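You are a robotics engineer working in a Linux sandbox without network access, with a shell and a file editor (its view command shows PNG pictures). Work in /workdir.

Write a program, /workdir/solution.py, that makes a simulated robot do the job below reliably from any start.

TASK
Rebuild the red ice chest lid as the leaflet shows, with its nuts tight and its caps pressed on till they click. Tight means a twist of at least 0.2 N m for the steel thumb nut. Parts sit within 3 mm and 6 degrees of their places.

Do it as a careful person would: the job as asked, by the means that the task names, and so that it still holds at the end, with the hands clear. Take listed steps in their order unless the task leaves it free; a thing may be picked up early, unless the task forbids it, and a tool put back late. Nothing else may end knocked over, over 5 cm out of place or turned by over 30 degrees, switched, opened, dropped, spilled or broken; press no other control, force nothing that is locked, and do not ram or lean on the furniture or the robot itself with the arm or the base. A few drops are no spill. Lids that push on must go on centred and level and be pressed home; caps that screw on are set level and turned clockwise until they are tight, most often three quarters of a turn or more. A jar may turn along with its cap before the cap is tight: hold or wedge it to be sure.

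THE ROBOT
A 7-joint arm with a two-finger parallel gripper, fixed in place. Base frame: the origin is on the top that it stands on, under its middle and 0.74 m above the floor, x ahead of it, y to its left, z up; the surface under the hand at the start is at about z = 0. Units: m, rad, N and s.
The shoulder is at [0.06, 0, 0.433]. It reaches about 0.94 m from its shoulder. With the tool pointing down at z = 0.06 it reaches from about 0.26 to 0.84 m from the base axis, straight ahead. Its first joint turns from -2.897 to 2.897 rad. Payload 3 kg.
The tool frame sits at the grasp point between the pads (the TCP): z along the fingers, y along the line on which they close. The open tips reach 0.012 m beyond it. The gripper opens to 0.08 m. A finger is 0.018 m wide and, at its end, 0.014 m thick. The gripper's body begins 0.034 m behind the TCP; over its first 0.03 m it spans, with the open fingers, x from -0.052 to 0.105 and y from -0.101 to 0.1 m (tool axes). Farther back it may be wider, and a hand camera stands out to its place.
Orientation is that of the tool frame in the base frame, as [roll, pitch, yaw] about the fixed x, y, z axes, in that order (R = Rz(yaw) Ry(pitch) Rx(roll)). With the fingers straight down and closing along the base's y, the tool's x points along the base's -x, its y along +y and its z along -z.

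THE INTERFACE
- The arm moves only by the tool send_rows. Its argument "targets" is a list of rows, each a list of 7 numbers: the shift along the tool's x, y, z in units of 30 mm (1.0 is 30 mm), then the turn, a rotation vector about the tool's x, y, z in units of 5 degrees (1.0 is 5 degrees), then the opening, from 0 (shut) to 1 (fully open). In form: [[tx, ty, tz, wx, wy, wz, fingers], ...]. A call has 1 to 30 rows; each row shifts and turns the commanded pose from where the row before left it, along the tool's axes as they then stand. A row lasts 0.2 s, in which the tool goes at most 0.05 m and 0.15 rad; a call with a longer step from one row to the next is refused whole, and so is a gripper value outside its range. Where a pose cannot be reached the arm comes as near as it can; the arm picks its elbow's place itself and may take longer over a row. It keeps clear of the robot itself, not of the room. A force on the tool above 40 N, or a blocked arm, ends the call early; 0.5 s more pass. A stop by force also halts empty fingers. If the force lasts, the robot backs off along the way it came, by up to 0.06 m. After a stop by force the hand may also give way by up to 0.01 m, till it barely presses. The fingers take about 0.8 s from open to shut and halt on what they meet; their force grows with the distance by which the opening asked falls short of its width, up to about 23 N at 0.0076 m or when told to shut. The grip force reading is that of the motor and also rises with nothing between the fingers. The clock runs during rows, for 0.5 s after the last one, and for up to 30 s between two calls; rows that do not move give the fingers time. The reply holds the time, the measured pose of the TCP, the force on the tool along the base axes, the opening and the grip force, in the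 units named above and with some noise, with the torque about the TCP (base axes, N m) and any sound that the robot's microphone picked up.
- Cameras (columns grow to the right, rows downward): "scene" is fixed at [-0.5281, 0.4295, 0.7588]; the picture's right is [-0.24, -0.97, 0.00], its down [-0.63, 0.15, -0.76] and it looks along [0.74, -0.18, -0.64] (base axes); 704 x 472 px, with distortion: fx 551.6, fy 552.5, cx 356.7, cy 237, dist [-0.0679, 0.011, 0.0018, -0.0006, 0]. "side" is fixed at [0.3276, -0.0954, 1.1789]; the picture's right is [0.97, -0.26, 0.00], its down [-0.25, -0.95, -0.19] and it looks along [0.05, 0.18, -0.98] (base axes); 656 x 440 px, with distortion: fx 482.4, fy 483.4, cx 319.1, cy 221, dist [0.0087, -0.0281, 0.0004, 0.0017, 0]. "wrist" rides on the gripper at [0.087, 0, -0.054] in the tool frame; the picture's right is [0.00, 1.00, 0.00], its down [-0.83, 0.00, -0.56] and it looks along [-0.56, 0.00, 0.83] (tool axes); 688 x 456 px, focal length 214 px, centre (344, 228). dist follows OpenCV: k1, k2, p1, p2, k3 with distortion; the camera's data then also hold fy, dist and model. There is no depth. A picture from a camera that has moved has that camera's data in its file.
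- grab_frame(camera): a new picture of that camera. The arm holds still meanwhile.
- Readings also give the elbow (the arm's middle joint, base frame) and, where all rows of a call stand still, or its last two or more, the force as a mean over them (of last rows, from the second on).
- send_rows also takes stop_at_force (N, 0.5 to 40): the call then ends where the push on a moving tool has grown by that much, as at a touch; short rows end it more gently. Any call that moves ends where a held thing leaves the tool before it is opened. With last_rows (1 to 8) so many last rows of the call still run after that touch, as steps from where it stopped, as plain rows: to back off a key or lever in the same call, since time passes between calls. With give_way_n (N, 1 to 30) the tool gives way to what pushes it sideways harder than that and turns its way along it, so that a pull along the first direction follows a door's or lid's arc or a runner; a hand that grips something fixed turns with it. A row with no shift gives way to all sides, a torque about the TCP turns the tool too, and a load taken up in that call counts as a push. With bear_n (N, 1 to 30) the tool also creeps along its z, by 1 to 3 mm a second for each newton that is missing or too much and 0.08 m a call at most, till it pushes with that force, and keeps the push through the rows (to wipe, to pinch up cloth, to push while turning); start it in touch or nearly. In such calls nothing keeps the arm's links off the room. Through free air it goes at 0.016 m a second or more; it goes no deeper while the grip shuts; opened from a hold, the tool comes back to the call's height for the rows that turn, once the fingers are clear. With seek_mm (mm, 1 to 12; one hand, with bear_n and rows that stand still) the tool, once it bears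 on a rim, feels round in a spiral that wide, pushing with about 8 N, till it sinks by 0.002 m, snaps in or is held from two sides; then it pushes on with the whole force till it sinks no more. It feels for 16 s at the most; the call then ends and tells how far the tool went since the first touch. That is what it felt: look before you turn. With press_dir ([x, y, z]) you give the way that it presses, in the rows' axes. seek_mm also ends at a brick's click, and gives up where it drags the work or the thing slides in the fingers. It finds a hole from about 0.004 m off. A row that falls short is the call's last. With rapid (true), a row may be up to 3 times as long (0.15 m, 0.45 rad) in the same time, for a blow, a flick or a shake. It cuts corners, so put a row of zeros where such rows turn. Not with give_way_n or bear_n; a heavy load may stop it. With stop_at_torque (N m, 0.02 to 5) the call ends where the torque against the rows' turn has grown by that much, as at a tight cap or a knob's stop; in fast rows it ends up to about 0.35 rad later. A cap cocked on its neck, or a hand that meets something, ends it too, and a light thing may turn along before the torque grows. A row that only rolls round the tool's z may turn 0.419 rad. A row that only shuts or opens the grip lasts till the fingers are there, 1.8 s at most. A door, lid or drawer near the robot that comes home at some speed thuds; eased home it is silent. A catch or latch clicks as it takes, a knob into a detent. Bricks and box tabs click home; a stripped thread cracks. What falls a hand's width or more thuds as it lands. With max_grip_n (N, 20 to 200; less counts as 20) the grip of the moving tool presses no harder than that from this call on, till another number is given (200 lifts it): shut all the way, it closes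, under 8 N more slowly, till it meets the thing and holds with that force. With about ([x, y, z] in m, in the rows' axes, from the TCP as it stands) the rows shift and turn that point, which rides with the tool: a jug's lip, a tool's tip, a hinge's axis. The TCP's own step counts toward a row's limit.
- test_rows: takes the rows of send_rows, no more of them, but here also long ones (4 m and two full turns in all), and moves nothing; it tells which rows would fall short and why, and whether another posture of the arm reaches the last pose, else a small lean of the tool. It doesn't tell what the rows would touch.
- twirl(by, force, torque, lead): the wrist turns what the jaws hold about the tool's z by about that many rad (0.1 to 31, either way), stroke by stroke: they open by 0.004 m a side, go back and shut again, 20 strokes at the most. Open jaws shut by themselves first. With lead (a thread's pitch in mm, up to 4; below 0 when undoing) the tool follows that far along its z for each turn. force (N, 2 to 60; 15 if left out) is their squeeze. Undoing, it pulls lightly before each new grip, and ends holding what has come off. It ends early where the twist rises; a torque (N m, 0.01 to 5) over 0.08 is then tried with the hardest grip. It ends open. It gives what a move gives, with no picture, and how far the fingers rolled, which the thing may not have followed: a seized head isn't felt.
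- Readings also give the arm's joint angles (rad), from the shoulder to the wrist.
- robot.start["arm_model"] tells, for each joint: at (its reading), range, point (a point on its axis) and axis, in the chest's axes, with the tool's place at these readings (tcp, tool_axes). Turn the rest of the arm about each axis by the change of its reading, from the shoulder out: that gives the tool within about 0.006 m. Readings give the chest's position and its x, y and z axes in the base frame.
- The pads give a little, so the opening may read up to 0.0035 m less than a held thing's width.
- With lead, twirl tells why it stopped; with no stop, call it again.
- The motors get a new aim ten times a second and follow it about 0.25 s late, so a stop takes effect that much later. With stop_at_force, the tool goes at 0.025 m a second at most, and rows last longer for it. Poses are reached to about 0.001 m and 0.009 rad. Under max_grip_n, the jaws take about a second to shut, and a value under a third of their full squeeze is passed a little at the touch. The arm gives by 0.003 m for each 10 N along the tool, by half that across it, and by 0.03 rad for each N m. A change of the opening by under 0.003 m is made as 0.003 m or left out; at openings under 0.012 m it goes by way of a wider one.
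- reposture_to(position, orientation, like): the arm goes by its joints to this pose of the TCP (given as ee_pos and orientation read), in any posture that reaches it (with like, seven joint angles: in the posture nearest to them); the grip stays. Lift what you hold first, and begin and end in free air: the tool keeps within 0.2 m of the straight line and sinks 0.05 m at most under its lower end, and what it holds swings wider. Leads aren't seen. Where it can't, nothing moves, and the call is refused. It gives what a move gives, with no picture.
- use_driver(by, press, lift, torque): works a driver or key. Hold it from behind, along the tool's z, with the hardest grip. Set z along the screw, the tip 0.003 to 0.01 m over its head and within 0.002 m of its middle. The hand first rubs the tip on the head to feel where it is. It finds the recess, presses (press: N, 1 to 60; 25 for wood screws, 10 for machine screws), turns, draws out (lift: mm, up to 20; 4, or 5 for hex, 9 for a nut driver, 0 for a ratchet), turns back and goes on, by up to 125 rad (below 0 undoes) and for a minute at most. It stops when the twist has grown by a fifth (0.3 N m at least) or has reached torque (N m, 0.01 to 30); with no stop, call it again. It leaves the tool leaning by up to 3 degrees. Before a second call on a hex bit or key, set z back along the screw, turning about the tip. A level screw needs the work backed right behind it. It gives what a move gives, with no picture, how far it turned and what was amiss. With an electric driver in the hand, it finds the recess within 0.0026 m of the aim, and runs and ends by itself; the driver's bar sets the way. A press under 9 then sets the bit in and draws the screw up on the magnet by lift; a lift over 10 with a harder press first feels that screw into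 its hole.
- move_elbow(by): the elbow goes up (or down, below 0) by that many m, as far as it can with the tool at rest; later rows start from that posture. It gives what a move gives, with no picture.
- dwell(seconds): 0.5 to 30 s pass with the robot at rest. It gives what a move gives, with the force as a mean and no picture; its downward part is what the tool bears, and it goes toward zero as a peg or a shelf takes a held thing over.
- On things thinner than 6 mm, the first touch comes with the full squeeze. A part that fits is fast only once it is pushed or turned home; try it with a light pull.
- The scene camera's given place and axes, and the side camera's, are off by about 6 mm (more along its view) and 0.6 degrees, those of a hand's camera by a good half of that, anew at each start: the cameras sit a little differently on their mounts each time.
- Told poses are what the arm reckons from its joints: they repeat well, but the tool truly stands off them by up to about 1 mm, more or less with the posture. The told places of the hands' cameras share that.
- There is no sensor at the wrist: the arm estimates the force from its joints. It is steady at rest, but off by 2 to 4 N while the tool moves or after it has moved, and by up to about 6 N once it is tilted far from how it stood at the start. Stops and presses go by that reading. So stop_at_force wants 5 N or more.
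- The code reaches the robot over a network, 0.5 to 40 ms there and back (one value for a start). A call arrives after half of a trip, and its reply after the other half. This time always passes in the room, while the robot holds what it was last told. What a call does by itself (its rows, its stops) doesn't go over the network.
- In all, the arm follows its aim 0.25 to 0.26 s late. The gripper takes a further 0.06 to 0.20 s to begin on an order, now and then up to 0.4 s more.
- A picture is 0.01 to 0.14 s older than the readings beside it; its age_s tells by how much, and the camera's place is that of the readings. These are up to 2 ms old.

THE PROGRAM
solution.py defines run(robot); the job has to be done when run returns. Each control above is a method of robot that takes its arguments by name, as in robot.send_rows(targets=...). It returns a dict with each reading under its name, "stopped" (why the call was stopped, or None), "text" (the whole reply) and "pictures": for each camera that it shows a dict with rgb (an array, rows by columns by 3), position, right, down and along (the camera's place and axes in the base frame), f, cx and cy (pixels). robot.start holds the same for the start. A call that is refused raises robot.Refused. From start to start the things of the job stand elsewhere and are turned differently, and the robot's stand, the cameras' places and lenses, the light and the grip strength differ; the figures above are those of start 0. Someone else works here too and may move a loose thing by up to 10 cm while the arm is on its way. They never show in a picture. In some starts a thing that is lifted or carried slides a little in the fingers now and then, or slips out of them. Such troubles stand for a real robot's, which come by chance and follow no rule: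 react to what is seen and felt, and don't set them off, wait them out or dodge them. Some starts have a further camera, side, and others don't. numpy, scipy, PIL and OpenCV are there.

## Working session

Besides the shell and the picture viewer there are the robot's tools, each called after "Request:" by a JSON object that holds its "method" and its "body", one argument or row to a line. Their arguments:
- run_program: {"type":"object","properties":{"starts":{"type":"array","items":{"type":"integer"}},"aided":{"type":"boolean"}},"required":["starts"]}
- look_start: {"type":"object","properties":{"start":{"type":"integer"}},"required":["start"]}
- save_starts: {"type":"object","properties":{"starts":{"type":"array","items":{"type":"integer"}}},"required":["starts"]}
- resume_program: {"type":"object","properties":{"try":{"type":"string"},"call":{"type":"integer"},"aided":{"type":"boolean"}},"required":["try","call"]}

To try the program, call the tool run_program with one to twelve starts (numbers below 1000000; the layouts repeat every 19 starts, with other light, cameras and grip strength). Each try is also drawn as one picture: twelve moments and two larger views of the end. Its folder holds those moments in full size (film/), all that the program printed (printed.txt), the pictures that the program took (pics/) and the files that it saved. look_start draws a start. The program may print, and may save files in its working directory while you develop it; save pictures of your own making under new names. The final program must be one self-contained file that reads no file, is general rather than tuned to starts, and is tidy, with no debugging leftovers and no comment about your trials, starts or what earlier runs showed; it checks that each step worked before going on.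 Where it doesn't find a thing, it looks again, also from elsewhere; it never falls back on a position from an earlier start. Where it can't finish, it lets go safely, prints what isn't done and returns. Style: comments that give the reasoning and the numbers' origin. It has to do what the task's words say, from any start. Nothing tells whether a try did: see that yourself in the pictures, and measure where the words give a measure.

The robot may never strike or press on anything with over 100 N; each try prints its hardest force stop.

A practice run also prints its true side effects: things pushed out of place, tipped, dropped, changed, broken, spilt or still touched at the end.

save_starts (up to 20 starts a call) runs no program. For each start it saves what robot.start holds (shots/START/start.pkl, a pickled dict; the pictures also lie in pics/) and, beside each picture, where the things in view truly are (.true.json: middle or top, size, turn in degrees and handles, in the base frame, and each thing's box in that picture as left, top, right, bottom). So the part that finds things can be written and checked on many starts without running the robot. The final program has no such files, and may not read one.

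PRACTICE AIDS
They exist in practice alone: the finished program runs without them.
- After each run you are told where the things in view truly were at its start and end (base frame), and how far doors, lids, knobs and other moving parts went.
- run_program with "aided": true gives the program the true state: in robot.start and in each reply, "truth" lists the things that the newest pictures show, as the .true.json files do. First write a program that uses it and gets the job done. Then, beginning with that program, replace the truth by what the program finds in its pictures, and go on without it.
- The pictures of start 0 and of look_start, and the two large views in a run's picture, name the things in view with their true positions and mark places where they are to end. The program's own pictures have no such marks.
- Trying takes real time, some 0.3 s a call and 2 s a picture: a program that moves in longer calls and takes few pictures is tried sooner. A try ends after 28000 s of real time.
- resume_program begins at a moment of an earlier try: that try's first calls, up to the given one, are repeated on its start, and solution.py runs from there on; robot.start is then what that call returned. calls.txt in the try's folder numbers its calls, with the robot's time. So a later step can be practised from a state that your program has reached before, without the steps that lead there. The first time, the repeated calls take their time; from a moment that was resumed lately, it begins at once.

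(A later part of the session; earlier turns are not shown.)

```bash
cd /workdir; cat dev/src/60_hands*
```

```text
# ---------------------------------------------------------------------------
# Picking parts up and setting them down.
# ---------------------------------------------------------------------------

def in_hand(part_pose, tool, grip):
    """The part's pose in the tool frame once the pads have centred it and lie flat on it."""
    pose = inverse(tool) @ part_pose
    middle, axis = carry(pose, [grip.middle])[0], pose[:3, :3] @ grip.axis
    swing = np.cross(axis, (0, np.sign(axis[1]), 0))
    swing = unit(swing) * np.arcsin(np.linalg.norm(swing))
    return shift(middle[0], 0, middle[2]) @ turn(*swing) @ shift(*-middle) @ pose


def attitude(yaw, tilt=0, roll=0):
    """The hand with its camera toward `yaw`, leaning back by `tilt` and sideways by `roll` (degrees)."""
    return turn(z=yaw * DEG) @ DOWN @ turn(y=tilt * DEG) @ turn(x=roll * DEG)


class Grip:
    """A way to take a part that lies flat. It is given in mm and degrees, in the part's frame.

    The pads close at (x, y) on two faces `width` apart, the camera toward `yaw`, the lowest
    fingertip `tips` above the underside. For tight places the hand may lean back (`tilt`), or
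    stand turned (`skew`) or off the middle (`aside`): closing then draws the light part into
    line. The price is 0 for the best grip, and under 1 for upright ones.
    """

    def __init__(self, x, y, tips, yaw, width, price, tilt=0, skew=0, aside=0):
        self.width = width * MM
        self.span = (width + 2 * abs(aside) + 30 * abs(np.sin(skew * DEG))) * MM
        self.middle = np.array([x * MM, y * MM, tips * MM + TIP * np.cos(tilt * DEG) + FINGER * abs(np.sin(tilt * DEG))])
        self.axis = turn(z=yaw * DEG)[:3, 1]
        self.pose = shift(*self.middle) @ attitude(yaw + skew, tilt) @ shift(y=aside * MM)
        self.price = price + bool(tilt) + abs(tilt) / 40 + bool(skew or aside) + abs(skew) / 15 + abs(aside) / 16

    @property
    def held(self):
        return in_hand(np.eye(4), self.pose, self)


@cache
def grips_for(kind):
    tilts, across, along = (0, 15, -15, 30, 43), (90, -90), (0, 180)
    if "foam" in kind:
        # 12 mm of the block between the pads, which is as much as will stand proud of the deck.
        ys = (0, -20, 20) if kind == "long foam" else (0, -10, 10)
        grips = [Grip(0, y, 17, yaw, 41, abs(y) / 60, tilt) for y, yaw, tilt in product(ys, across, tilts)]
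        grips += [Grip(0, y, 17, yaw, 41, abs(y) / 60, tilt, aside=aside)
                  for y, yaw, tilt, aside in product(ys, across, (0, 20), (-8, 8, -16, 16))]
        if kind == "short foam":
            grips += [Grip(0, 0, 17, yaw, 64, 0.6, tilt) for yaw, tilt in product(along, tilts)]
        return grips
    if kind in ("hinge", "latch"):
        # By the ends of the row of holes, so that a push on the stud cannot tip the plate.
        if kind == "hinge":
            holds = [(0, 1, 90, 50, 0), (0, 9, 90, 50, 0.7), (0, 3.5, 0, 33, 1.5), (-18, 9, 0, 44, 1.5), (18, 9, 0, 44, 1.5)]
        else:
            holds = [(0, -1, 90, 52, 0), (0, -9, 90, 52, 0.7), (0, -11, 0, 48, 1.5)]
        return [Grip(x, y, 1.5, yaw + half, width, price, tilt, skew=skew)
                for (x, y, yaw, width, price), half, tilt, skew in product(holds, along, tilts, (0, -20, 20))]
    if kind == "liner":
        return [Grip(x, 0, 16.5, yaw, 17.4, abs(x) / 30, tilt) for x, yaw, tilt in product((0, -15, 15), along, tilts)]
    if kind == "shell":   # by the rib between the middle pockets, 2 mm off their floors
        return [Grip(0, y, 10, yaw, 16, abs(y) / 20, tilt) for y, yaw, tilt in product((0, -10, 10), across, tilts)]
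    if kind == "lid":     # by the liner's handle, across it or end to end
        return [Grip(0, 0, 42, yaw, width, price, tilt) for yaws, width, price in ((along, 17.4, 0), (across, 70, 0.5))
                for yaw, tilt in product(yaws, tilts)]
    # At 9 mm the fingertips stay above the latch's hook beside a nut, and the liner's back beside a cap.
    # Under the stand's plate the hand has to lean far back, and only the fingers' ends get there.
    width, yaws = 24 if kind == "nut" else 17.5, range(0, 360, 15)
    return ([Grip(0, 0, 9, yaw, width, 0, tilt) for yaw, tilt in product(yaws, tilts)]
            + [Grip(0, 0, 9, yaw, width, 1, tilt, aside=aside) for yaw, tilt, aside in product(yaws, (0, 30), (-20, 20))]
            + [Grip(-short * np.cos(yaw * DEG), -short * np.sin(yaw * DEG), 6.5, yaw, width, short / 10, tilt)
               for yaw, tilt, short in product(range(0, 360, 5), (43, 49, 55), (4, 7))])


@cache
def touches_for(kind):
    """Poses, in the part's frame, in which the shut fingers stand on its top; and their prices."""
    spots = {"hinge": [(0, 4, 8), (0, -7, 8), (-17, 0, 8), (17, 0, 8), (-18, 22, 12), (18, 22, 12)],
             "latch": [(0, -5, 8), (0, 7, 8), (-18, -14, 8), (18, -14, 8)],
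             "liner": [(0, 0, 31), (-80, 0, 14.6), (80, 0, 14.6)]}.get(kind, [(0, 0, 30.5)])
    leans = [(0, 0), (20, 0), (-15, 0), (35, 0), *product((0, 15), (-32, -26, -15, 15, 26, 32))]
    poses, prices = [], []
    for (rank, spot), yaw, (tilt, roll) in product(enumerate(spots), range(0, 360, 10), leans):
        hand = attitude(yaw, tilt, roll)
        lowest = np.array([-FINGER * np.sign(hand[2, 0].round(3)), -14 * MM * np.sign(hand[2, 1].round(3)), TIP])
        poses.append(shift(*np.array(spot) * MM) @ hand @ shift(*-lowest))
        prices.append(rank / 10 + (abs(tilt) + abs(roll)) / 30)
    return np.array(poses), np.array(prices)


def part_edges(kind, screens=()):
    """For EdgeFit: the edges of a part that show in a view."""
    def edges(view, pose):
        rows = SHAPES[kind].edges(carry(inverse(pose), [view.eye])[0])
        return rows[view.shows(carry(pose, rows[:, 0]), screens)]
    return edges


def fit_part(views, part, doubt, screens=()):
    """Fit a part that lies flat within `doubt` of its pose."""
    swing = min(12 * DEG, doubt / part.shape.radius) if PERIOD[part.kind] else 0
    return EdgeFit(views, part_edges(part.kind, STAND + list(screens)), part.pose, (doubt, doubt, 0, 0, 0, swing))


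@dataclass(eq=False)
class Reach:
    """How to get at a part: the way leads along the fingers to the grip."""
    part: Part
    grip: Grip
    opening: float
    way: Way
    lift: Way = None   # the way by which the part could have come down


class Hands:
    """Takes and leaves parts."""

    HOVER = 0.075   # this far back from a grip, the part is in the middle of the hand's picture
    LIFT = 0.05     # carried this high, a part clears everything on the table or on the shell
    TOUCH = 6       # N; the force reading wanders by up to 4 N while the arm moves
    REGRIP = 8.0    # the price of a grip that has to be changed before the part can be mounted

    def __init__(self, arm, bench, eyes):
        self.arm, self.bench, self.eyes = arm, bench, eyes
        self.grip = None
        self.origin = None    # where the held part was taken from
        self.way_out = []     # tool poses that lead from the work back to free air
        self.doubted = None   # the pose of the part that last seemed to have moved under the hand

    def hold(self, part):
        self.bench.held = part
        self.arm.load = NOTHING if part is None else part.spheres

    def shut(self, kind):
        """Hard parts get the full grip, foam no more than it takes to hold it safely."""
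        self.arm.set_fingers(0, max_grip_n=22 if "foam" in kind else 200)

    def feels(self, kind, grip):
        """Whether the shut fingers have the part. Foam gives by about 17 mm, the pads by up to 3.5 mm."""
        give = 30 * MM if "foam" in kind else 5 * MM
        return grip.width - give < self.arm.opening < grip.width + 3 * MM

    def carefully(self, stopped=None):
        """Check a move that was made with a part in the hand."""
        kind = self.bench.held.kind
        if self.arm.dropped or not self.feels(kind, self.grip):
            raise Trouble(f"the {kind} slipped out of the fingers")
        if stopped:
            raise Trouble(f"a move with the {kind} was stopped: {stopped}")

    def back_out(self):
        """Go back to free air; gives the reason if that fails."""
        poses, self.way_out = self.way_out, []
        return self.arm.move(*poses, step=0.02) if poses else None

    # -- picking --

    def reaches(self, part, grips, boxes):
        """The free ways to those grips, with 7 mm beside each pad or, at a price, 3 mm."""
        own = part.boxes(-0.5 * MM) if PERIOD[part.kind] else []
        for span, (room, penalty) in product({grip.span for grip in grips}, ((14 * MM, 0), (6 * MM, 0.5))):
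            some, opening = [grip for grip in grips if grip.span == span], min(WIDE, span + room)
            ways = np.array([[part.pose @ grip.pose @ shift(z=-back) for back in (self.HOVER, 0.03, 0)] for grip in some])
            postures, costs = self.arm.postures(ways, opening, boxes + own)
            # The robot itself stays about 9 mm off its stand.
            for gap, others in ((8 * MM, boxes), (12 * MM, [])):
                costs += 100 * np.maximum(0, gap - self.arm.hand_gap(ways[:, -1], opening, others, table=False))
            costs += penalty
            for grip, poses, posture, cost in zip(some, ways, postures, costs):
                if np.isfinite(cost):
                    yield Reach(part, grip, opening, Way(cost + grip.price, poses, posture))

    def lifting(self, held, tool, grip, boxes):
        """The way by which a part, gripped at this tool pose, could have come down."""
        return self.arm.way_in([tool], grip.width, boxes, held.spheres, self.LIFT)

    def plan_pick(self, part, onward=lambda grip: 0.0, ignoring=()):
        """The cheapest Reach for a part, or None. `onward` gives the cost of going on from a grip."""
        boxes, grips = self.bench.obstacles(part, *ignoring), grips_for(part.kind)
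        best, enough = None, np.inf   # reaches that cost more than `enough` will hardly be better in all
        for price in sorted({int(grip.price) for grip in grips}):
            if price > enough:
                break
            found = self.reaches(part, [grip for grip in grips if int(grip.price) == price], boxes)
            for reach in sorted(found, key=lambda reach: reach.way.cost):
                if reach.way.cost > enough:
                    break
                there, further = reach.way.cost, onward(reach.grip)
                reach.way.cost += further
                if best is None or reach.way.cost < best.way.cost:
                    reach.lift = self.lifting(Part(part.kind, reach.grip.held), reach.way.poses[-1], reach.grip, boxes)
                if reach.lift:
                    best, enough = reach, there + (further if further >= self.REGRIP else further / 2)
        return best

    def inspect(self, part, view):
        """Measure a part in a close view; the first time, try the kinds it may have been taken for."""
        if part.kind in WHOLE:
            pose = self.bench.shell_in(view, part.pose[:3, 3])
            if pose is None:
                self.eyes.follow_shell()
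                raise Trouble("the shell had moved")
            part.pose = pose
            return
        guesses = [part]
        if part.merit < 1:
            middle = part.box().frame
            for kind in next(rivals for rivals in RIVALS if part.kind in rivals):
                centre = Part(kind, np.eye(4)).box().frame[:3, 3]
                guesses += [Part(kind, middle @ turn(z=yaw) @ shift(-centre[0], -centre[1], -middle[2, 3]))
                            for yaw in ((0, np.pi) if PERIOD[kind] > np.pi else (0,)) if yaw or kind != part.kind]
        fits = [fit_part([view], guess, 8 * MM) for guess in guesses]
        best = np.argmax([fit.support + 0.06 * (guess is part) for fit, guess in zip(fits, guesses)])
        note("inspect", [(g.kind, round(f.support, 2), f.count) for g, f in zip(guesses, fits)], (fits[best].pose[:3, 3] - part.pose[:3, 3]) / MM)
        if fits[best].support < 0.45 or fits[best].count < 15:
            self.bench.discard(part)
            raise Missing(f"the {part.kind} is not where it was seen", part.pose)
        part.kind, part.pose, part.merit = guesses[best].kind, fits[best].pose, 1.0

    def has_moved(self, part):
        """A last look before closing: an oblong part may have slid along the pads unfelt."""
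        if not PERIOD[part.kind] or part.kind in WHOLE or (
                self.doubted is not None and differ(self.doubted, part.pose) < 3 * MM):
            return False
        fit = fit_part([self.eyes.snap()], part, 8 * MM)
        note("last look", round(fit.support, 2), fit.count, (fit.pose[:3, 3] - part.pose[:3, 3]) / MM)
        self.doubted = part.pose if fit.support < 0.3 or apart(fit.pose, part.pose) > 3 * MM else None
        return self.doubted is not None

    def pick(self, reach):
        """Look once more from above a part, take it and lift it. Gives False if it has to be planned anew."""
        arm, part, grip = self.arm, reach.part, reach.grip
        kind, hover, boxes = part.kind, reach.way.poses[0], self.bench.obstacles(part)
        arm.set_fingers(reach.opening)
        arm.travel(hover, reach.way.posture)
        self.inspect(part, self.eyes.snap())
        goal = part.pose @ grip.pose
        if not PERIOD[kind]:
            goal[:3, :3] = hover[:3, :3]
        if (part.kind != kind or differ(goal, reach.way.poses[-1]) > 0.03
                or arm.hand_gap(goal[None], reach.opening, boxes)[0] < -1.5 * MM):
            return False
        self.way_out = [goal @ shift(z=-self.HOVER)]
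        stopped = arm.move(goal @ shift(z=-0.035))
        for force in (self.TOUCH, 1.5 * self.TOUCH) * (not stopped):   # the first stop may be a false one
            if arm.move(goal, stop_at_force=force) in (None, OUT_OF_REACH):
                break
        if np.linalg.norm(arm.pose[:3, 3] - goal[:3, 3]) > (5 * MM if arm.told(OUT_OF_REACH) else 2.5 * MM):
            arm.vain.append(goal)
            raise Missing(f"the fingers did not get down to the {kind}", part.pose)
        if self.has_moved(part):
            self.back_out()
            return False
        self.shut(kind)
        if not self.feels(kind, grip):
            width = arm.opening
            arm.set_fingers(reach.opening)
            raise Missing(f"the fingers closed to {width / MM:.0f} mm on the {kind}", part.pose)
        self.bench.loose = [other for other in self.bench.loose if other is not part]
        self.grip, self.origin = grip, part.pose
        self.hold(Part(kind, in_hand(part.pose, arm.pose, grip), 1.0))
        if way := self.lifting(self.bench.held, arm.aim, grip, boxes):
            self.way_out = list(way.poses[-2::-1])
        self.carefully(self.back_out())
        return True

    def take(self, plan):
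        """Pick what `plan()` gives, again if a close look changes the plan. Gives whether there was one."""
        for _ in range(6):
            reach = plan()
            if reach is None or self.pick(reach):
                return reach is not None
        raise Trouble("a part would not lie still")

    # -- setting down --

    def plan_place(self, places, held, grip, prices=0.0):
        """The cheapest Way that sets the held part down in one of the poses, or None."""
        return self.arm.way_in([place @ inverse(held.pose) for place in places], min(WIDE, grip.width + 6 * MM),
                               self.bench.obstacles(held), held.spheres, self.LIFT, prices)

    def bring(self, way):
        """Carry the held part along a way until it is over the end."""
        self.arm.travel(way.poses[0], way.posture)
        self.way_out = list(way.poses[-2::-1])
        self.carefully(self.arm.move(*way.poses[1:-1], step=0.02, stop_at_force=15))

    def let_go(self):
        self.arm.set_fingers(self.grip.width + 6 * MM)
        self.hold(None)

    def set_down(self, way, part):
        """Carry the held part along a Way and lower it till it touches; it then lies as `part` says."""
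        arm, goal = self.arm, way.poses[-1]
        self.bring(way)
        self.carefully(arm.move(shift(z=min(15 * MM, arm.aim[2, 3] - goal[2, 3])) @ goal))
        for _ in range(2):   # the first stop may be a false one
            if arm.pose[2, 3] > goal[2, 3] + 2 * MM:
                arm.move(shift(z=-1 * MM) @ goal, step=0.003, stop_at_force=self.TOUCH)
                self.carefully()
        self.let_go()
        self.bench.leave(part)
        self.back_out()

    def free_places(self, kind, yaws, boxes, margin):
        """Poses in which a part would lie on bare table, `margin` off the boxes."""
        body = SHAPES[kind].spheres
        body = body[body[:, 2] < 6 * MM]
        places = np.array([level(*spot[:2], heading(self.bench.frame) + yaw)
                           for spot, yaw in product(self.eyes.table_points(0.03), yaws)])
        places = places[self.bench.is_table(carry(places, body[:, :3]))]
        return places[clearance(boxes + STAND, carry(places, body[:, :3]), body[:, 3]) > margin]

    def awkwardness(self, part, spots):
        """How hard the part would be to take at each spot: for walls, neighbours and the arm's reach."""
        cramped = np.min([box.distance(spots + (0, 0, 0.08)) for box in self.bench.furniture() + STAND], 0)
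        crowded = np.min([box.distance(spots) for box in self.bench.obstacles(part)], 0) - part.shape.radius
        stretch = np.abs(np.linalg.norm(spots[:, :2] - AXIS, axis=1) - 0.48)
        return 10 * (np.maximum(0, 0.125 - cramped) + np.maximum(0, 0.03 - crowded) + np.maximum(0, stretch - 0.18))

    def put_aside(self, onward=lambda grip: 0.0):
        """Set the held part down on a free spot near by, from which it can be taken in a good grip."""
        arm, bench, held = self.arm, self.bench, self.bench.held
        yaws = np.arange(0, 360, 30) * DEG
        places = self.free_places(held.kind, yaws if PERIOD[held.kind] else (0,), bench.obstacles() + bench.reserved, 0.015)
        spots = places[:, :3, 3]
        price = np.linalg.norm(spots[:, :2] - arm.pose[:2, 3], axis=1) + self.awkwardness(held, spots)
        # Each spot is tried in all its free turns; the place that the part came from comes last.
        choices = [places[(spots == spot).all(1)] for spot in dict.fromkeys(map(tuple, spots[np.argsort(price)]))][:12]
        for choice in choices + [[self.origin]]:
            if not PERIOD[held.kind]:
                choice = [choice[0] @ turn(z=yaw) for yaw in yaws]
            way = self.plan_place(choice, held, self.grip)
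            if way is None:
                continue
            part = Part(held.kind, choice[way.choice], 1.0)
            reach = self.plan_pick(part, onward)
            if apart(part.pose, self.origin) < MM or (reach and reach.way.cost < self.REGRIP):
                return self.set_down(way, part)
        raise Trouble(f"there is no free spot for the {held.kind}")

    def clear(self, areas, parts):
        """Move parts out of the way, to places outside the areas."""
        kept = self.bench.reserved
        self.bench.reserved = kept + areas
        try:
            for part in parts:
                if self.take(lambda: self.plan_pick(part)):
                    self.put_aside()
        finally:
            self.bench.reserved = kept

    def make_way(self, reach):
        """Move the parts that block a Reach or the lift after it; gives whether there were any."""
        body = Part(reach.part.kind, reach.grip.held)
        lift = np.concatenate([np.linspace(a, b, 8) for a, b in zip(reach.lift.poses, reach.lift.poses[1:])])
        blockers = [part for part in self.bench.loose if part is not reach.part and min(
            self.arm.hand_gap(reach.way.poses, reach.opening, [part.box(3 * MM)], table=False).min(),
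            self.arm.hand_gap(lift, reach.grip.width, [part.box(3 * MM)], body.spheres, table=False).min()) < 0]
        blockers = [part for part in blockers if self.plan_pick(part)]
        self.clear([body.within(pose).box(0.06) for pose in reach.lift.poses], blockers)
        return bool(blockers)

    def plan_drag(self, part):
        """The Way that sets the shut fingers on a part and slides it toward a handier spot, or None."""
        arm, boxes = self.arm, self.bench.obstacles(part)
        touches, prices = touches_for(part.kind)
        touches = part.pose @ touches
        gaps = arm.hand_gap(touches, 0, boxes, table=False)
        prices = prices + 100 * np.maximum(0, 8 * MM - gaps)
        order = [k for k in np.argsort(prices) if gaps[k] > 0][:300]
        if not order:
            return None
        ways = np.array([[touch @ shift(z=-self.HOVER), touch] for touch in touches[order]])
        costs = arm.postures(ways, 0, boxes)[1] + prices[order]
        ways = ways[[k for k in np.argsort(costs)[:12] if np.isfinite(costs[k])]]
        moves = np.array([(far * np.cos(angle), far * np.sin(angle), 0)
                          for far, angle in product((0.03, 0.06, 0.09), np.arange(0, 360, 15) * DEG)])
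        # On its way the part must come no closer to anything than it is now, or than 5 mm.
        body = part.spheres
        swept = body[:, :3] + np.linspace(0, moves, 9, axis=1)[:, :, None]
        gaps = clearance(boxes + STAND, swept, body[:, 3])
        moves = moves[(gaps.min(1) > min(gaps[0, 0], 5 * MM) - 0.5 * MM) & self.bench.is_table(swept[:, -1])]
        price = self.awkwardness(part, part.pose[:3, 3] + moves) + np.linalg.norm(moves, axis=1)
        fallback = None
        for move in moves[np.argsort(price)[:16]] if len(ways) else ():
            stroke = move * (2 if "foam" in part.kind else 1)   # foam clings to the table as it does to the tips
            paths = np.array([[hover, touch, shift(*stroke / 2) @ touch, shift(*stroke) @ touch, shift(*stroke) @ hover]
                              for hover, touch in ways])
            postures, costs = arm.postures(paths, 0, boxes)
            best = np.argmin(costs + np.arange(len(costs)) / 10)
            if np.isfinite(costs[best]):
                way = Way(costs[best], paths[best], postures[best])
                if self.plan_pick(Part(part.kind, shift(*move) @ part.pose), ignoring=[part]):
                    return way
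                fallback = fallback or way
        return fallback

    def drag(self, part):
        """Slide a flat part that cannot be gripped where it lies; gives whether there was a way to.

        The fingertips press 2 mm into it, with about 5 N. It follows them only part of the way.
        """
        arm, before = self.arm, part.pose
        way = self.plan_drag(part) if PERIOD[part.kind] and part.kind not in WHOLE else None
        if way is None:
            return False
        arm.set_fingers(0)
        arm.travel(way.poses[0], way.posture)
        self.inspect(part, self.eyes.snap())
        if differ(part.pose, before) > 0.02:
            return True
        hover, touch, middle, end, _ = shift(*part.pose[:3, 3] - before[:3, 3]) @ way.poses
        self.way_out, above = [hover], shift(z=4 * MM) @ touch
        if arm.move(above @ shift(z=-0.02)) or arm.move(above, stop_at_force=8):
            arm.vain.append(touch)
            raise Missing(f"the fingers did not get down to the {part.kind}", part.pose)
        arm.move(shift(z=-2 * MM) @ touch, step=0.002)
        arm.move(shift(z=-2 * MM) @ end, step=0.005, stop_at_force=15)
        self.way_out = [shift(z=6 * MM) @ arm.aim, arm.aim @ shift(z=-self.HOVER)]
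        self.back_out()
        arm.set_fingers(WIDE)
        self.eyes.search(part.pose[:3, 3] + (middle - touch)[:3, 3] / 2, 0.09)
        return True
```

```bash
cd /workdir; cat dev/src/70_job* 
```

```text
# ---------------------------------------------------------------------------
# The leaflet's steps.
# ---------------------------------------------------------------------------

PLATE_TOP = DECK + 8 * MM    # of a hinge leaf or the latch catch on the deck
FLANGE_TOP = DECK + 4 * MM   # of the liner's ends
PITCH = 1 * MM               # of the studs' thread
THREAD = 5.7 * MM            # a nut that rests on its stud has this far to go

# The leaflet's order, with each part's seat in the shell's frame.
STEPS = ([Part("long foam" if length > 0.08 else "short foam", shift(x, 0, POCKET_FLOOR)) for x, length in POCKETS]
         + [Part(kind, shift(*stud, DECK)) for kind, stud in zip(("hinge", "hinge", "latch"), STUDS)]
         + [Part("nut", shift(*stud, PLATE_TOP)) for stud in STUDS]
         + [Part("liner", shift(z=DECK))]
         + [Part("cap", shift(*post, FLANGE_TOP)) for post in POSTS])


@dataclass
class Fit:
    """How a kind of part goes into its seat. Heights are in mm above the seat."""
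    touch: float     # it first meets its pocket, stud or posts here,
    short: float     # is let go here,
    entered: float   # or here at the highest;
    face: float      # then the fingertips press on a face this high,
    fingers: float   # this far apart,
    force: float     # with this force (N)


FOAM_FIT, PLATE_FIT = Fit(18, 3.5, 9, 30.5, 20, 6), Fit(17, 0, 4, 8, 12, 8)
FITS = {"long foam": FOAM_FIT, "short foam": FOAM_FIT, "hinge": PLATE_FIT, "latch": PLATE_FIT,
        "nut": Fit(9, THREAD / MM, 8, 18, 12, 6), "liner": Fit(17, 0, 12, 31, 0, 10), "cap": Fit(13, 3, 8, 17, 0, 25)}


class Job:
    def __init__(self, robot):
        self.bench = Bench()
        self.arm = Arm(robot, self.bench.obstacles)
        self.eyes = Eyes(self.arm, self.bench)
        self.hands = Hands(self.arm, self.bench, self.eyes)

    # -- planning --

    def placed(self, seat):
        """The part in its seat, in the base frame."""
        return seat.within(self.bench.shell)

    def plan_mount(self, seat, held_pose, grip):
        """The cheapest Way that brings a part, held like this, to where it is let go; or None."""
        pose, prices = self.placed(seat).pose @ shift(z=FITS[seat.kind].short * MM), 0.0
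        places = [pose @ turn(z=yaw) for yaw in np.arange(0, 2 * np.pi - 0.01, PERIOD[seat.kind] or 15 * DEG)]
        if seat.kind == "nut":   # only an upright hand with 40 degrees of room can turn it
            if held_pose[2, 2] > -0.99:
                return None
            boxes, opening = self.bench.obstacles(), grip.width + 8 * MM
            postures, costs = self.arm.postures([[place @ inverse(held_pose)] for place in places], opening, boxes)
            rooms = [sum(self.arm.rolling_room(q, opening, boxes)) if np.isfinite(cost) else 0
                     for q, cost in zip(postures, costs)]
            prices = np.array([8 / min(room, 29) if room >= 4 else np.inf for room in rooms])
        return self.hands.plan_place(places, Part(seat.kind, held_pose), grip, prices)

    def onward(self, seat):
        """For Hands.plan_pick: what it costs to get to a seat with a part in a grip."""
        known = {}

        def cost(grip):
            key = tuple((grip.held if PERIOD[seat.kind] else grip.held[:, 2:]).round(3).ravel())
            if key not in known:
                way = self.plan_mount(seat, grip.held, grip)
                known[key] = way.cost if way else Hands.REGRIP
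            return known[key]
        return cost

    def hardship(self, shell):
        """The cost of the worst seat, were the shell in this pose."""
        bench, worst = self.bench, 0.0
        before = bench.shell, bench.mounted, bench.loose
        try:
            for count, seat in enumerate(STEPS):
                bench.shell, bench.mounted, bench.loose = shell, STEPS[:count], []
                onward, best = self.onward(seat), Hands.REGRIP
                for grip in sorted(grips_for(seat.kind), key=lambda grip: grip.price):
                    if best > max(worst, grip.price + 0.5) and grip.price < 3:
                        best = min(best, grip.price + onward(grip))
                note("hardship", seat.kind, round(best, 1))
                worst = max(worst, best)
                if worst >= Hands.REGRIP:
                    break
        finally:
            bench.shell, bench.mounted, bench.loose = before
        return worst

    def onward_to(self, kind, places, prices=0.0):
        """For Hands.plan_pick: what it costs to set the whole shell or lid down in one of the places."""
        def cost(grip):
            way = self.hands.plan_place(places, Part(kind, grip.held), grip, prices)
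            return way.cost if way else Hands.REGRIP
        return cost

    def choose_site(self):
        """A place for the shell where the hand gets at every seat, with the fewest parts in the way."""
        bench = self.bench
        places = self.hands.free_places("shell", np.arange(0, 360, 45) * DEG, bench.obstacles(*bench.loose), 0.02)
        work = carry(places, np.c_[np.vstack([STUDS, POSTS]), np.full(7, 0.1)])
        cramped = np.min([box.distance(work) for box in bench.furniture() + STAND], (0, 2))
        stretch = np.abs(np.linalg.norm(work[..., :2] - AXIS, axis=-1) - 0.5).max(1)
        brink = carry(inverse(bench.frame), work)[..., 1].min(1) - bench.bounds[1]
        spots = np.array([part.pose[:3, 3] for part in bench.loose])
        sizes = np.array([part.shape.radius for part in bench.loose])
        blocking = np.array([Part("shell", place).box(0.015).distance(spots) < sizes for place in places])
        price = (blocking @ (1 + 20 * sizes) + 60 * np.maximum(0, 0.125 - cramped) + 60 * np.maximum(0, stretch - 0.18)
                 + 20 * np.maximum(0, 0.1 - brink) + np.linalg.norm(places[:, :2, 3] - bench.nest[:2, 3], axis=1))
        home = self.onward_to("lid", *self.landings())
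        loose, bench.loose = bench.loose, []
        try:
            for place in places[np.argsort(price)[:20]]:
                moves = ((Part("shell", bench.nest), self.onward_to("shell", [place])), (Part("lid", place), home))
                reaches = (self.hands.plan_pick(*move) for move in moves)
                note("site", (inverse(bench.frame) @ place)[:2, 3], heading(inverse(bench.frame) @ place) / DEG)
                if all(reach and reach.way.cost < Hands.REGRIP for reach in reaches) and self.hardship(place) < 4:
                    return place
        finally:
            bench.loose = loose
        raise Trouble("there is no place where the arm can work on the shell")

    def plan_push(self, side):
        """The Way by which the shut fingers push the lid into its nest from a side, or None.

        `side` is a unit vector in the nest's frame. The fingertips pass just over the 12 mm cleat,
        from 45 mm out to 2 mm beyond where the opposite cleat stops the lid.
        """
        bench, paths = self.bench, []
        inward, outward = np.arctan2(-side[1], -side[0]) / DEG, bench.nest[:3, :3] @ side
        for along, (yaw, tilt) in product((0, -20, 20), ((0, 30), (0, 15), (0, 0), (0, 43), (180, 0), (180, -15))):
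            lead = TIP * abs(np.sin(tilt * DEG)) + FINGER * np.cos(tilt * DEG)
            x, y, _ = side * (SHELL_SIZE + lead - 3 * MM) / MM + np.cross(side, (0, 0, along))
            end = bench.nest @ Grip(x, y, 15, inward + yaw, 0, 0, tilt).pose
            paths.append([shift(*outward * 0.045 + (0, 0, Hands.LIFT)) @ end, shift(*outward * 0.045) @ end, end])
        boxes = bench.furniture() + [box for seat in STEPS for box in seat.within(bench.nest @ shift(z=0.016)).boxes()]
        postures, costs = self.arm.postures(paths, 0, boxes)
        costs += 100 * np.maximum(0, 12 * MM - self.arm.hand_gap(np.array(paths)[:, -1], 0, [], table=False))
        best = np.argmin(costs + np.arange(len(costs)) / 20)
        return Way(costs[best], np.array(paths[best]), postures[best]) if np.isfinite(costs[best]) else None

    def landings(self):
        """Places, with prices, in which the lid rests on two cleats and can be pushed off them."""
        xs, ys = ([sign for sign in (-1, 1) if self.plan_push(sign * axis)] for axis in np.eye(3)[:2])
        offsets = np.array([(x * off, y * off, 9) for x, y, off in product(xs, ys, (8, 16, 26))]).reshape(-1, 3) * MM
        return [self.bench.nest @ shift(*offset) for offset in offsets], 10 * np.abs(offsets[:, 0])

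    # -- fetching --

    def candidates(self, kind):
        """The likeliest parts of a kind; failing those, unchecked ones that may have been taken amiss."""
        bench = self.bench
        if kind in WHOLE:
            return [Part(kind, bench.shell, 1.0)]
        parts = sorted([part for part in bench.loose if part.kind == kind], key=lambda part: -part.merit)
        parts = parts[:NEEDED[kind] - sum(part.kind == kind for part in bench.mounted)]
        rivals = next(rivals for rivals in RIVALS if kind in rivals)
        return parts or [part for part in bench.loose if part.kind in rivals and part.merit < 1]

    def plan_fetch(self, kind, onward):
        """The cheapest Reach for a part of a kind, once whatever blocks it is out of the way."""
        hands, bench = self.hands, self.bench
        for _ in range(12):
            if not (parts := self.candidates(kind)):
                break
            reaches = [reach for part in parts
                       if (reach := hands.plan_pick(part, onward if part.kind == kind else lambda grip: 0.0))]
            reach = min(reaches, key=lambda reach: reach.way.cost, default=None)
            if reach and reach.part.kind == kind:
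                return reach
            if reach:
                self.arm.travel(reach.way.poses[0], reach.way.posture)
                hands.inspect(reach.part, self.eyes.snap())
                continue
            reach = next(filter(None, (hands.plan_pick(part, onward, bench.loose) for part in parts)), None)
            if not ((reach and hands.make_way(reach)) or any(map(hands.drag, parts))):
                raise Missing(f"no {kind} can be reached", parts[0].pose)
        raise Missing(f"no {kind} was found")

    def fetch(self, seat):
        """Get a part into the hand; gives the Way to its seat."""
        hands = self.hands
        for _ in range(3):
            onward = self.onward(seat)
            hands.take(lambda: self.plan_fetch(seat.kind, onward))
            if way := self.plan_mount(seat, self.bench.held.pose, hands.grip):
                return way
            hands.put_aside(onward)
        raise Trouble(f"the {seat.kind}'s seat is out of reach")

    # -- mounting --

    def line_up(self, seat, way):
        """Bring the held part over its seat. Gives the tool's pose in which it is to be let go."""
        bench = self.bench
        for _ in range(2):
            self.hands.bring(way)
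            shell = bench.shell_in(self.eyes.snap(), self.placed(seat).pose[:3, 3])
            if shell is not None:
                change = shell @ inverse(bench.shell)
                return change @ way.poses[-1], change
            self.hands.carefully(self.hands.back_out())
            self.eyes.follow_shell()
            way = self.plan_mount(seat, bench.held.pose, self.hands.grip)
            if way is None:
                raise Trouble(f"the {seat.kind}'s seat is out of reach")
        self.hands.bring(way)
        return way.poses[-1], np.eye(4)

    def insert(self, kind, goal):
        """Lower the held part into its seat; if it catches, push harder and then feel for the way in."""
        arm, hands, fit = self.arm, self.hands, FITS[kind]

        def height():
            hands.carefully()
            note("down", (arm.pose[:3, 3] - goal[:3, 3]) / MM)
            return (arm.pose[2, 3] - goal[2, 3]) / MM

        above = min((fit.touch - fit.short + 4) * MM, arm.aim[2, 3] - goal[2, 3])
        hands.carefully(arm.move(shift(z=above) @ goal, step=0.015))
        end = goal if kind == "cap" or "foam" in kind else shift(z=-1.5 * MM) @ goal
        arm.move(end, step=0.003, stop_at_force=Hands.TOUCH)
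        if height() > 1.5:
            arm.move(shift(z=2 * MM) @ arm.aim)
            arm.move(end, step=0.003, stop_at_force=10)
        for radius in (3, 6):
            if height() > 2:
                arm.call("send_rows", targets=[[0] * 6 + [arm.fingers / WIDE]] * 5, bear_n=10, seek_mm=radius,
                         press_dir=(-arm.pose[2, :3]).tolist())
                arm.aim = arm.pose
        if not -6 < height() < fit.entered - fit.short:
            raise Trouble(f"the {kind} did not go into its seat")

    def press(self, part, force):
        """Press on a part with the fingertips; gives how far it stands above its seat, in mm."""
        arm, fit = self.arm, FITS[part.kind]
        top = carry(part.pose, [(0, 0, fit.face * MM)])[0]
        lowest = carry(arm.aim, [(-FINGER * np.clip(arm.aim[2, 0] / 0.1, -1, 1), 0, TIP)])[0]
        clear = shift(z=top[2] + (fit.entered + 3) * MM - lowest[2]) @ arm.aim
        # As near the middle of the face as the robot's stand allows.
        starts = np.array([shift(*(top - lowest)[:2] * share) @ clear for share in (1, 0.75, 0.5, 0.25, 0)])
        start = starts[np.argmax(np.append(arm.hand_gap(starts[:-1], fit.fingers * MM, []) > 0, True))]
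        arm.move(clear)
        arm.set_fingers(fit.fingers * MM)
        arm.move(start)
        goal = shift(z=-(fit.entered + 3) * MM) @ start
        # The arm gives by 0.3 mm for each newton, so the rows have to aim that much deeper.
        for _ in range(2):
            arm.move(shift(z=-(0.4 * force - 0.4) * MM) @ goal, step=0.002, stop_at_force=force)
            height = (arm.pose[2, 3] - goal[2, 3]) / MM
            note("pressed", (arm.pose[:3, 3] - goal[:3, 3]) / MM)
            if height < 1.8:
                break
            force *= 1.4
        arm.move(clear)
        return height

    def turning_room(self, opening):
        """How far the hand can roll back and forth round a nut, 290 degrees in all at most."""
        arm, step, ends = self.arm, 10 * DEG, []
        for way, count in zip((-1, 1), arm.rolling_room(arm.joints, opening, self.bench.obstacles())):
            low, high = 0, count + 1   # the robot knows best where its own body stops it
            while high - low > 1:
                middle = count if high > count else (low + high) // 2
                low, high = (middle, high) if arm.can_roll(way * middle * step) else (low, middle)
            ends.append(way * low * step)
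        excess = max(0, ends[1] - ends[0] - 290 * DEG)
        return ends[0] + excess / 2, ends[1] - excess / 2

    def shell_turned(self, stud):
        """Whether a new picture shows the shell turned clockwise about a stud."""
        bench, view, pivot = self.bench, self.eyes.snap(), shift(*stud)
        for angle in np.arange(0, -22, -7) * DEG:
            fit = EdgeFit([view], bench.shell_edges, pivot @ turn(z=angle) @ inverse(pivot) @ bench.shell,
                          (2 * MM, 2 * MM, 0.5 * MM, 0, 0, 4 * DEG), bright=True, pivot=pivot)
            if fit.support > 0.7 and fit.count > 15:
                note("turned", round(fit.support, 2), fit.count, heading(inverse(bench.shell) @ fit.pose) / DEG)
                if heading(inverse(bench.shell) @ fit.pose) > -2.5 * DEG:
                    return False
                bench.shell = shift(z=-fit.pose[2, 3]) @ fit.pose
                return True
        note("turned?", round(fit.support, 2), fit.count)
        return False

    def screw_down(self, goal):
        """Turn the nut stroke by stroke until it is tight.

        It seats after 5.7 to 7 turns, as the thread takes up to a turn to catch. From then on the
        fingers slip on it, at 0.3 to 0.5 N m, or a shell that stands free turns along, at about as
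        much. Such a shell is therefore watched after every 10 degrees of the last turns.
        """
        arm, hands, bench = self.arm, self.hands, self.bench
        opening, start = hands.grip.width + 8 * MM, arm.aim
        back, forth = self.turning_room(opening)
        note("room", back / DEG, forth / DEG)
        if forth - back < 25 * DEG:
            arm.vain.append(goal)
            raise Trouble("the hand has no room to turn the nut")
        hands.hold(None)
        free, nearly = apart(bench.shell, bench.nest) > 0.02, THREAD / PITCH - 0.3
        angle, turns, twists, tight = 0.0, 0.0, 0, False

        def roll_to(target, sink=0.0, **options):
            nonlocal angle
            stopped = arm.roll(target - angle, sink, **options)
            if stopped:   # rows turn one way only, so the angle lies between the two ends
                low = min(angle, target) - 0.3
                target = low + (heading(inverse(start) @ arm.aim) - low) % (2 * np.pi)
            angle = target
            return stopped

        for _ in range(150):
            arm.set_fingers(opening)
            roll_to(back, arm.aim[2, 3] - goal[2, 3] + min(turns * PITCH, THREAD - 1 * MM))
            hands.shut("nut")
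            if not hands.feels("nut", hands.grip):
                raise Missing("the nut came off its stud", arm.pose)
            stopped = None
            while angle < forth - 1 * DEG and not (stopped or tight):
                before, step = angle, max(10 * DEG, (nearly - turns) * 2 * np.pi) if free else np.inf
                stopped = roll_to(min(forth, angle + step), stop_at_torque=0.3)
                turns += (angle - before) / (2 * np.pi)
                tight = free and (stopped or turns > nearly) and self.shell_turned(goal[:3, 3])
            # The joints' friction can pass for a twist in one stroke, and a weak grip may never show one.
            twists = twists + 1 if stopped else 0
            note("turns", round(turns, 2), twists)
            if tight or (turns > nearly + 1.6 and twists > 1) or turns > nearly + 3:
                break
        else:
            raise Trouble("the nut would not turn")
        arm.set_fingers(opening)
        roll_to(0.0)

    def is_seated(self, seat, views):
        """Whether the pictures show the part in its seat, to the task's 3 mm and 6 degrees."""
        bench, part = self.bench, self.placed(seat)
        deck = Box(SHELL_SIZE * (-1, -1, 0), SHELL_SIZE - (0, 0, 1 * MM), bench.shell)
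        fit = fit_part(views, part, 4 * MM, [deck])
        change = inverse(part.pose) @ fit.pose
        note("verify", seat.kind, round(fit.support, 2), fit.count, change[:2, 3] / MM, heading(change) / DEG)
        return fit.support > 0.45 and fit.count > 15 and apart(fit.pose, part.pose) < 3 * MM and abs(heading(change)) < 6 * DEG

    def install(self, seat, way):
        arm, hands, bench = self.arm, self.hands, self.bench
        goal, change = self.line_up(seat, way)
        self.insert(seat.kind, goal)
        part = self.placed(seat).within(change)
        part.pose[:2, 3] += (arm.pose[:2, 3] - goal[:2, 3]) * (apart(arm.pose, goal) > 1.5 * MM)
        if seat.kind == "nut":
            self.screw_down(goal)
        else:
            hands.let_go()
        snaps = arm.snaps
        height = self.press(part, FITS[seat.kind].force)
        arm.set_fingers(hands.grip.width + 6 * MM)
        hands.back_out()
        if abs(height) > 3 and arm.snaps == snaps:
            raise Missing(f"the {seat.kind} stands {height:.0f} mm off its seat", part.pose)
        bench.mounted.append(seat)
        if seat.kind == "nut" or not self.is_seated(seat, [self.eyes.snap()]):
            views = self.eyes.follow_shell()
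            if not self.is_seated(seat, views):
                pose = self.placed(seat).pose
                if not self.is_seated(seat, self.eyes.look_round(pose[:3, 3], pose[None, :3, 3], (0.12, 0.12))):
                    bench.mounted.remove(seat)
                    raise Missing(f"the {seat.kind} does not show in its seat", pose)

    # -- moving the whole --

    def move_whole(self, kind, places, prices=0.0):
        """Carry the shell or the lid to the handiest of the places; gives that place."""
        hands = self.hands
        hands.take(lambda: self.plan_fetch(kind, self.onward_to(kind, places, prices)))
        way = hands.plan_place(places, self.bench.held, hands.grip, prices)
        if way is None:
            raise Trouble(f"the {kind}'s place is out of reach")
        hands.set_down(way, Part(kind, places[way.choice]))
        return places[way.choice]

    def push_home(self, landing):
        """Push the lid off the two cleats that it has landed on, and see that it lies in its nest."""
        arm, hands, bench = self.arm, self.hands, self.bench
        offset = (inverse(bench.nest) @ landing)[:3, 3]
        arm.set_fingers(0)
        for axis in (1, 0):
            way = self.plan_push(np.sign(offset) * np.eye(3)[axis])
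            if way is None:
                raise Trouble("the lid cannot be pushed into its nest")
            arm.travel(way.poses[0], way.posture)
            hands.way_out = list(way.poses[-2::-1])
            if arm.move(way.poses[1], stop_at_force=10):
                raise Trouble("the fingers did not get down beside the lid")
            arm.move(way.poses[2], step=0.004, stop_at_force=18)
            hands.back_out()
        arm.set_fingers(WIDE)
        views = self.eyes.look_round((*bench.nest[:2, 3], DECK), carry(bench.nest, RIM[::4, 0]), (0.17, 0.17))
        fit = EdgeFit(views, bench.shell_edges, bench.nest, (3 * MM, 3 * MM, 6 * MM, 3 * DEG, 2 * DEG, 1 * DEG), bright=True)
        note("home", round(fit.support, 2), fit.count, fit.change * fit.spread / MM)
        if fit.support < 0.6 or differ(fit.pose, bench.nest) > 5 * MM:
            raise Trouble("the lid does not lie in its nest")
        bench.shell = bench.nest

    # -- the job as a whole --

    def recover(self, trouble):
        """Get the hand free and empty, and look for whatever has gone astray."""
        arm, hands, bench = self.arm, self.hands, self.bench
        held, lost = bench.held, trouble.place if isinstance(trouble, Missing) else None
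        if held and not hands.feels(held.kind, hands.grip):
            lost = arm.pose @ held.pose
            hands.hold(None)
        hands.back_out()
        if bench.held:
            hands.carefully()
            seat = next((seat for seat in STEPS if seat.kind == held.kind and seat not in bench.mounted), None)
            hands.put_aside(self.onward(seat) if seat else lambda grip: 0.0)
        elif held and held.kind in WHOLE:
            arm.set_fingers(WIDE)
            bench.shell = level(*lost[:2, 3], heading(lost))
            self.eyes.follow_shell()
        elif lost is not None:
            arm.set_fingers(WIDE)
            self.eyes.search(lost[:3, 3])
        elif isinstance(trouble, Missing):
            arm.set_fingers(WIDE)
            self.eyes.survey([])

    def persist(self, step, tries=10):
        """Do a step, and after any trouble tidy up and try again."""
        trouble = None
        for _ in range(tries):
            try:
                if trouble:
                    self.recover(trouble)
                return step()
            except Trouble as caught:
                trouble = caught
                say(f"{trouble}; trying again")
        raise trouble

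    def mount(self, seat):
        self.persist(lambda: self.install(seat, self.fetch(seat)))

    def endangered(self):
        """The small parts that the hand could hardly get at once the lid has grown."""
        bench = self.bench
        near = [part for part in bench.loose if not PERIOD[part.kind] and apart(part.pose, bench.shell) < 0.25]
        bench.mounted = STEPS
        reaches = [self.hands.plan_pick(part, ignoring=bench.loose) for part in near]
        bench.mounted = []
        return [part for part, reach in zip(near, reaches) if reach is None or reach.way.cost > 3]

    def rebuild(self):
        """Follow the leaflet. Where the robot's stand overhangs the nest, the work is done beside it."""
        bench, hands = self.bench, self.hands
        self.eyes.find_shell()
        self.eyes.survey(self.eyes.views)
        bench.reserved.append(Part("lid", bench.nest).box(0.04))
        cramped = self.hardship(bench.nest) >= Hands.REGRIP
        if cramped:
            site = self.choose_site()
            area = Part("lid", site).box(0.015)
            bench.reserved.append(area)
            self.persist(lambda: hands.clear([], [part for part in bench.loose
                                                  if area.distance(part.pose[:3, 3]) < part.shape.radius]))
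            self.persist(lambda: self.move_whole("shell", [site]))
            self.persist(self.eyes.follow_shell)
        self.persist(lambda: hands.clear([], self.endangered()))
        for seat in STEPS:
            self.mount(seat)
        if cramped:
            landing = self.persist(lambda: self.move_whole("lid", *self.landings()))
            self.persist(lambda: self.push_home(landing), 4)
```

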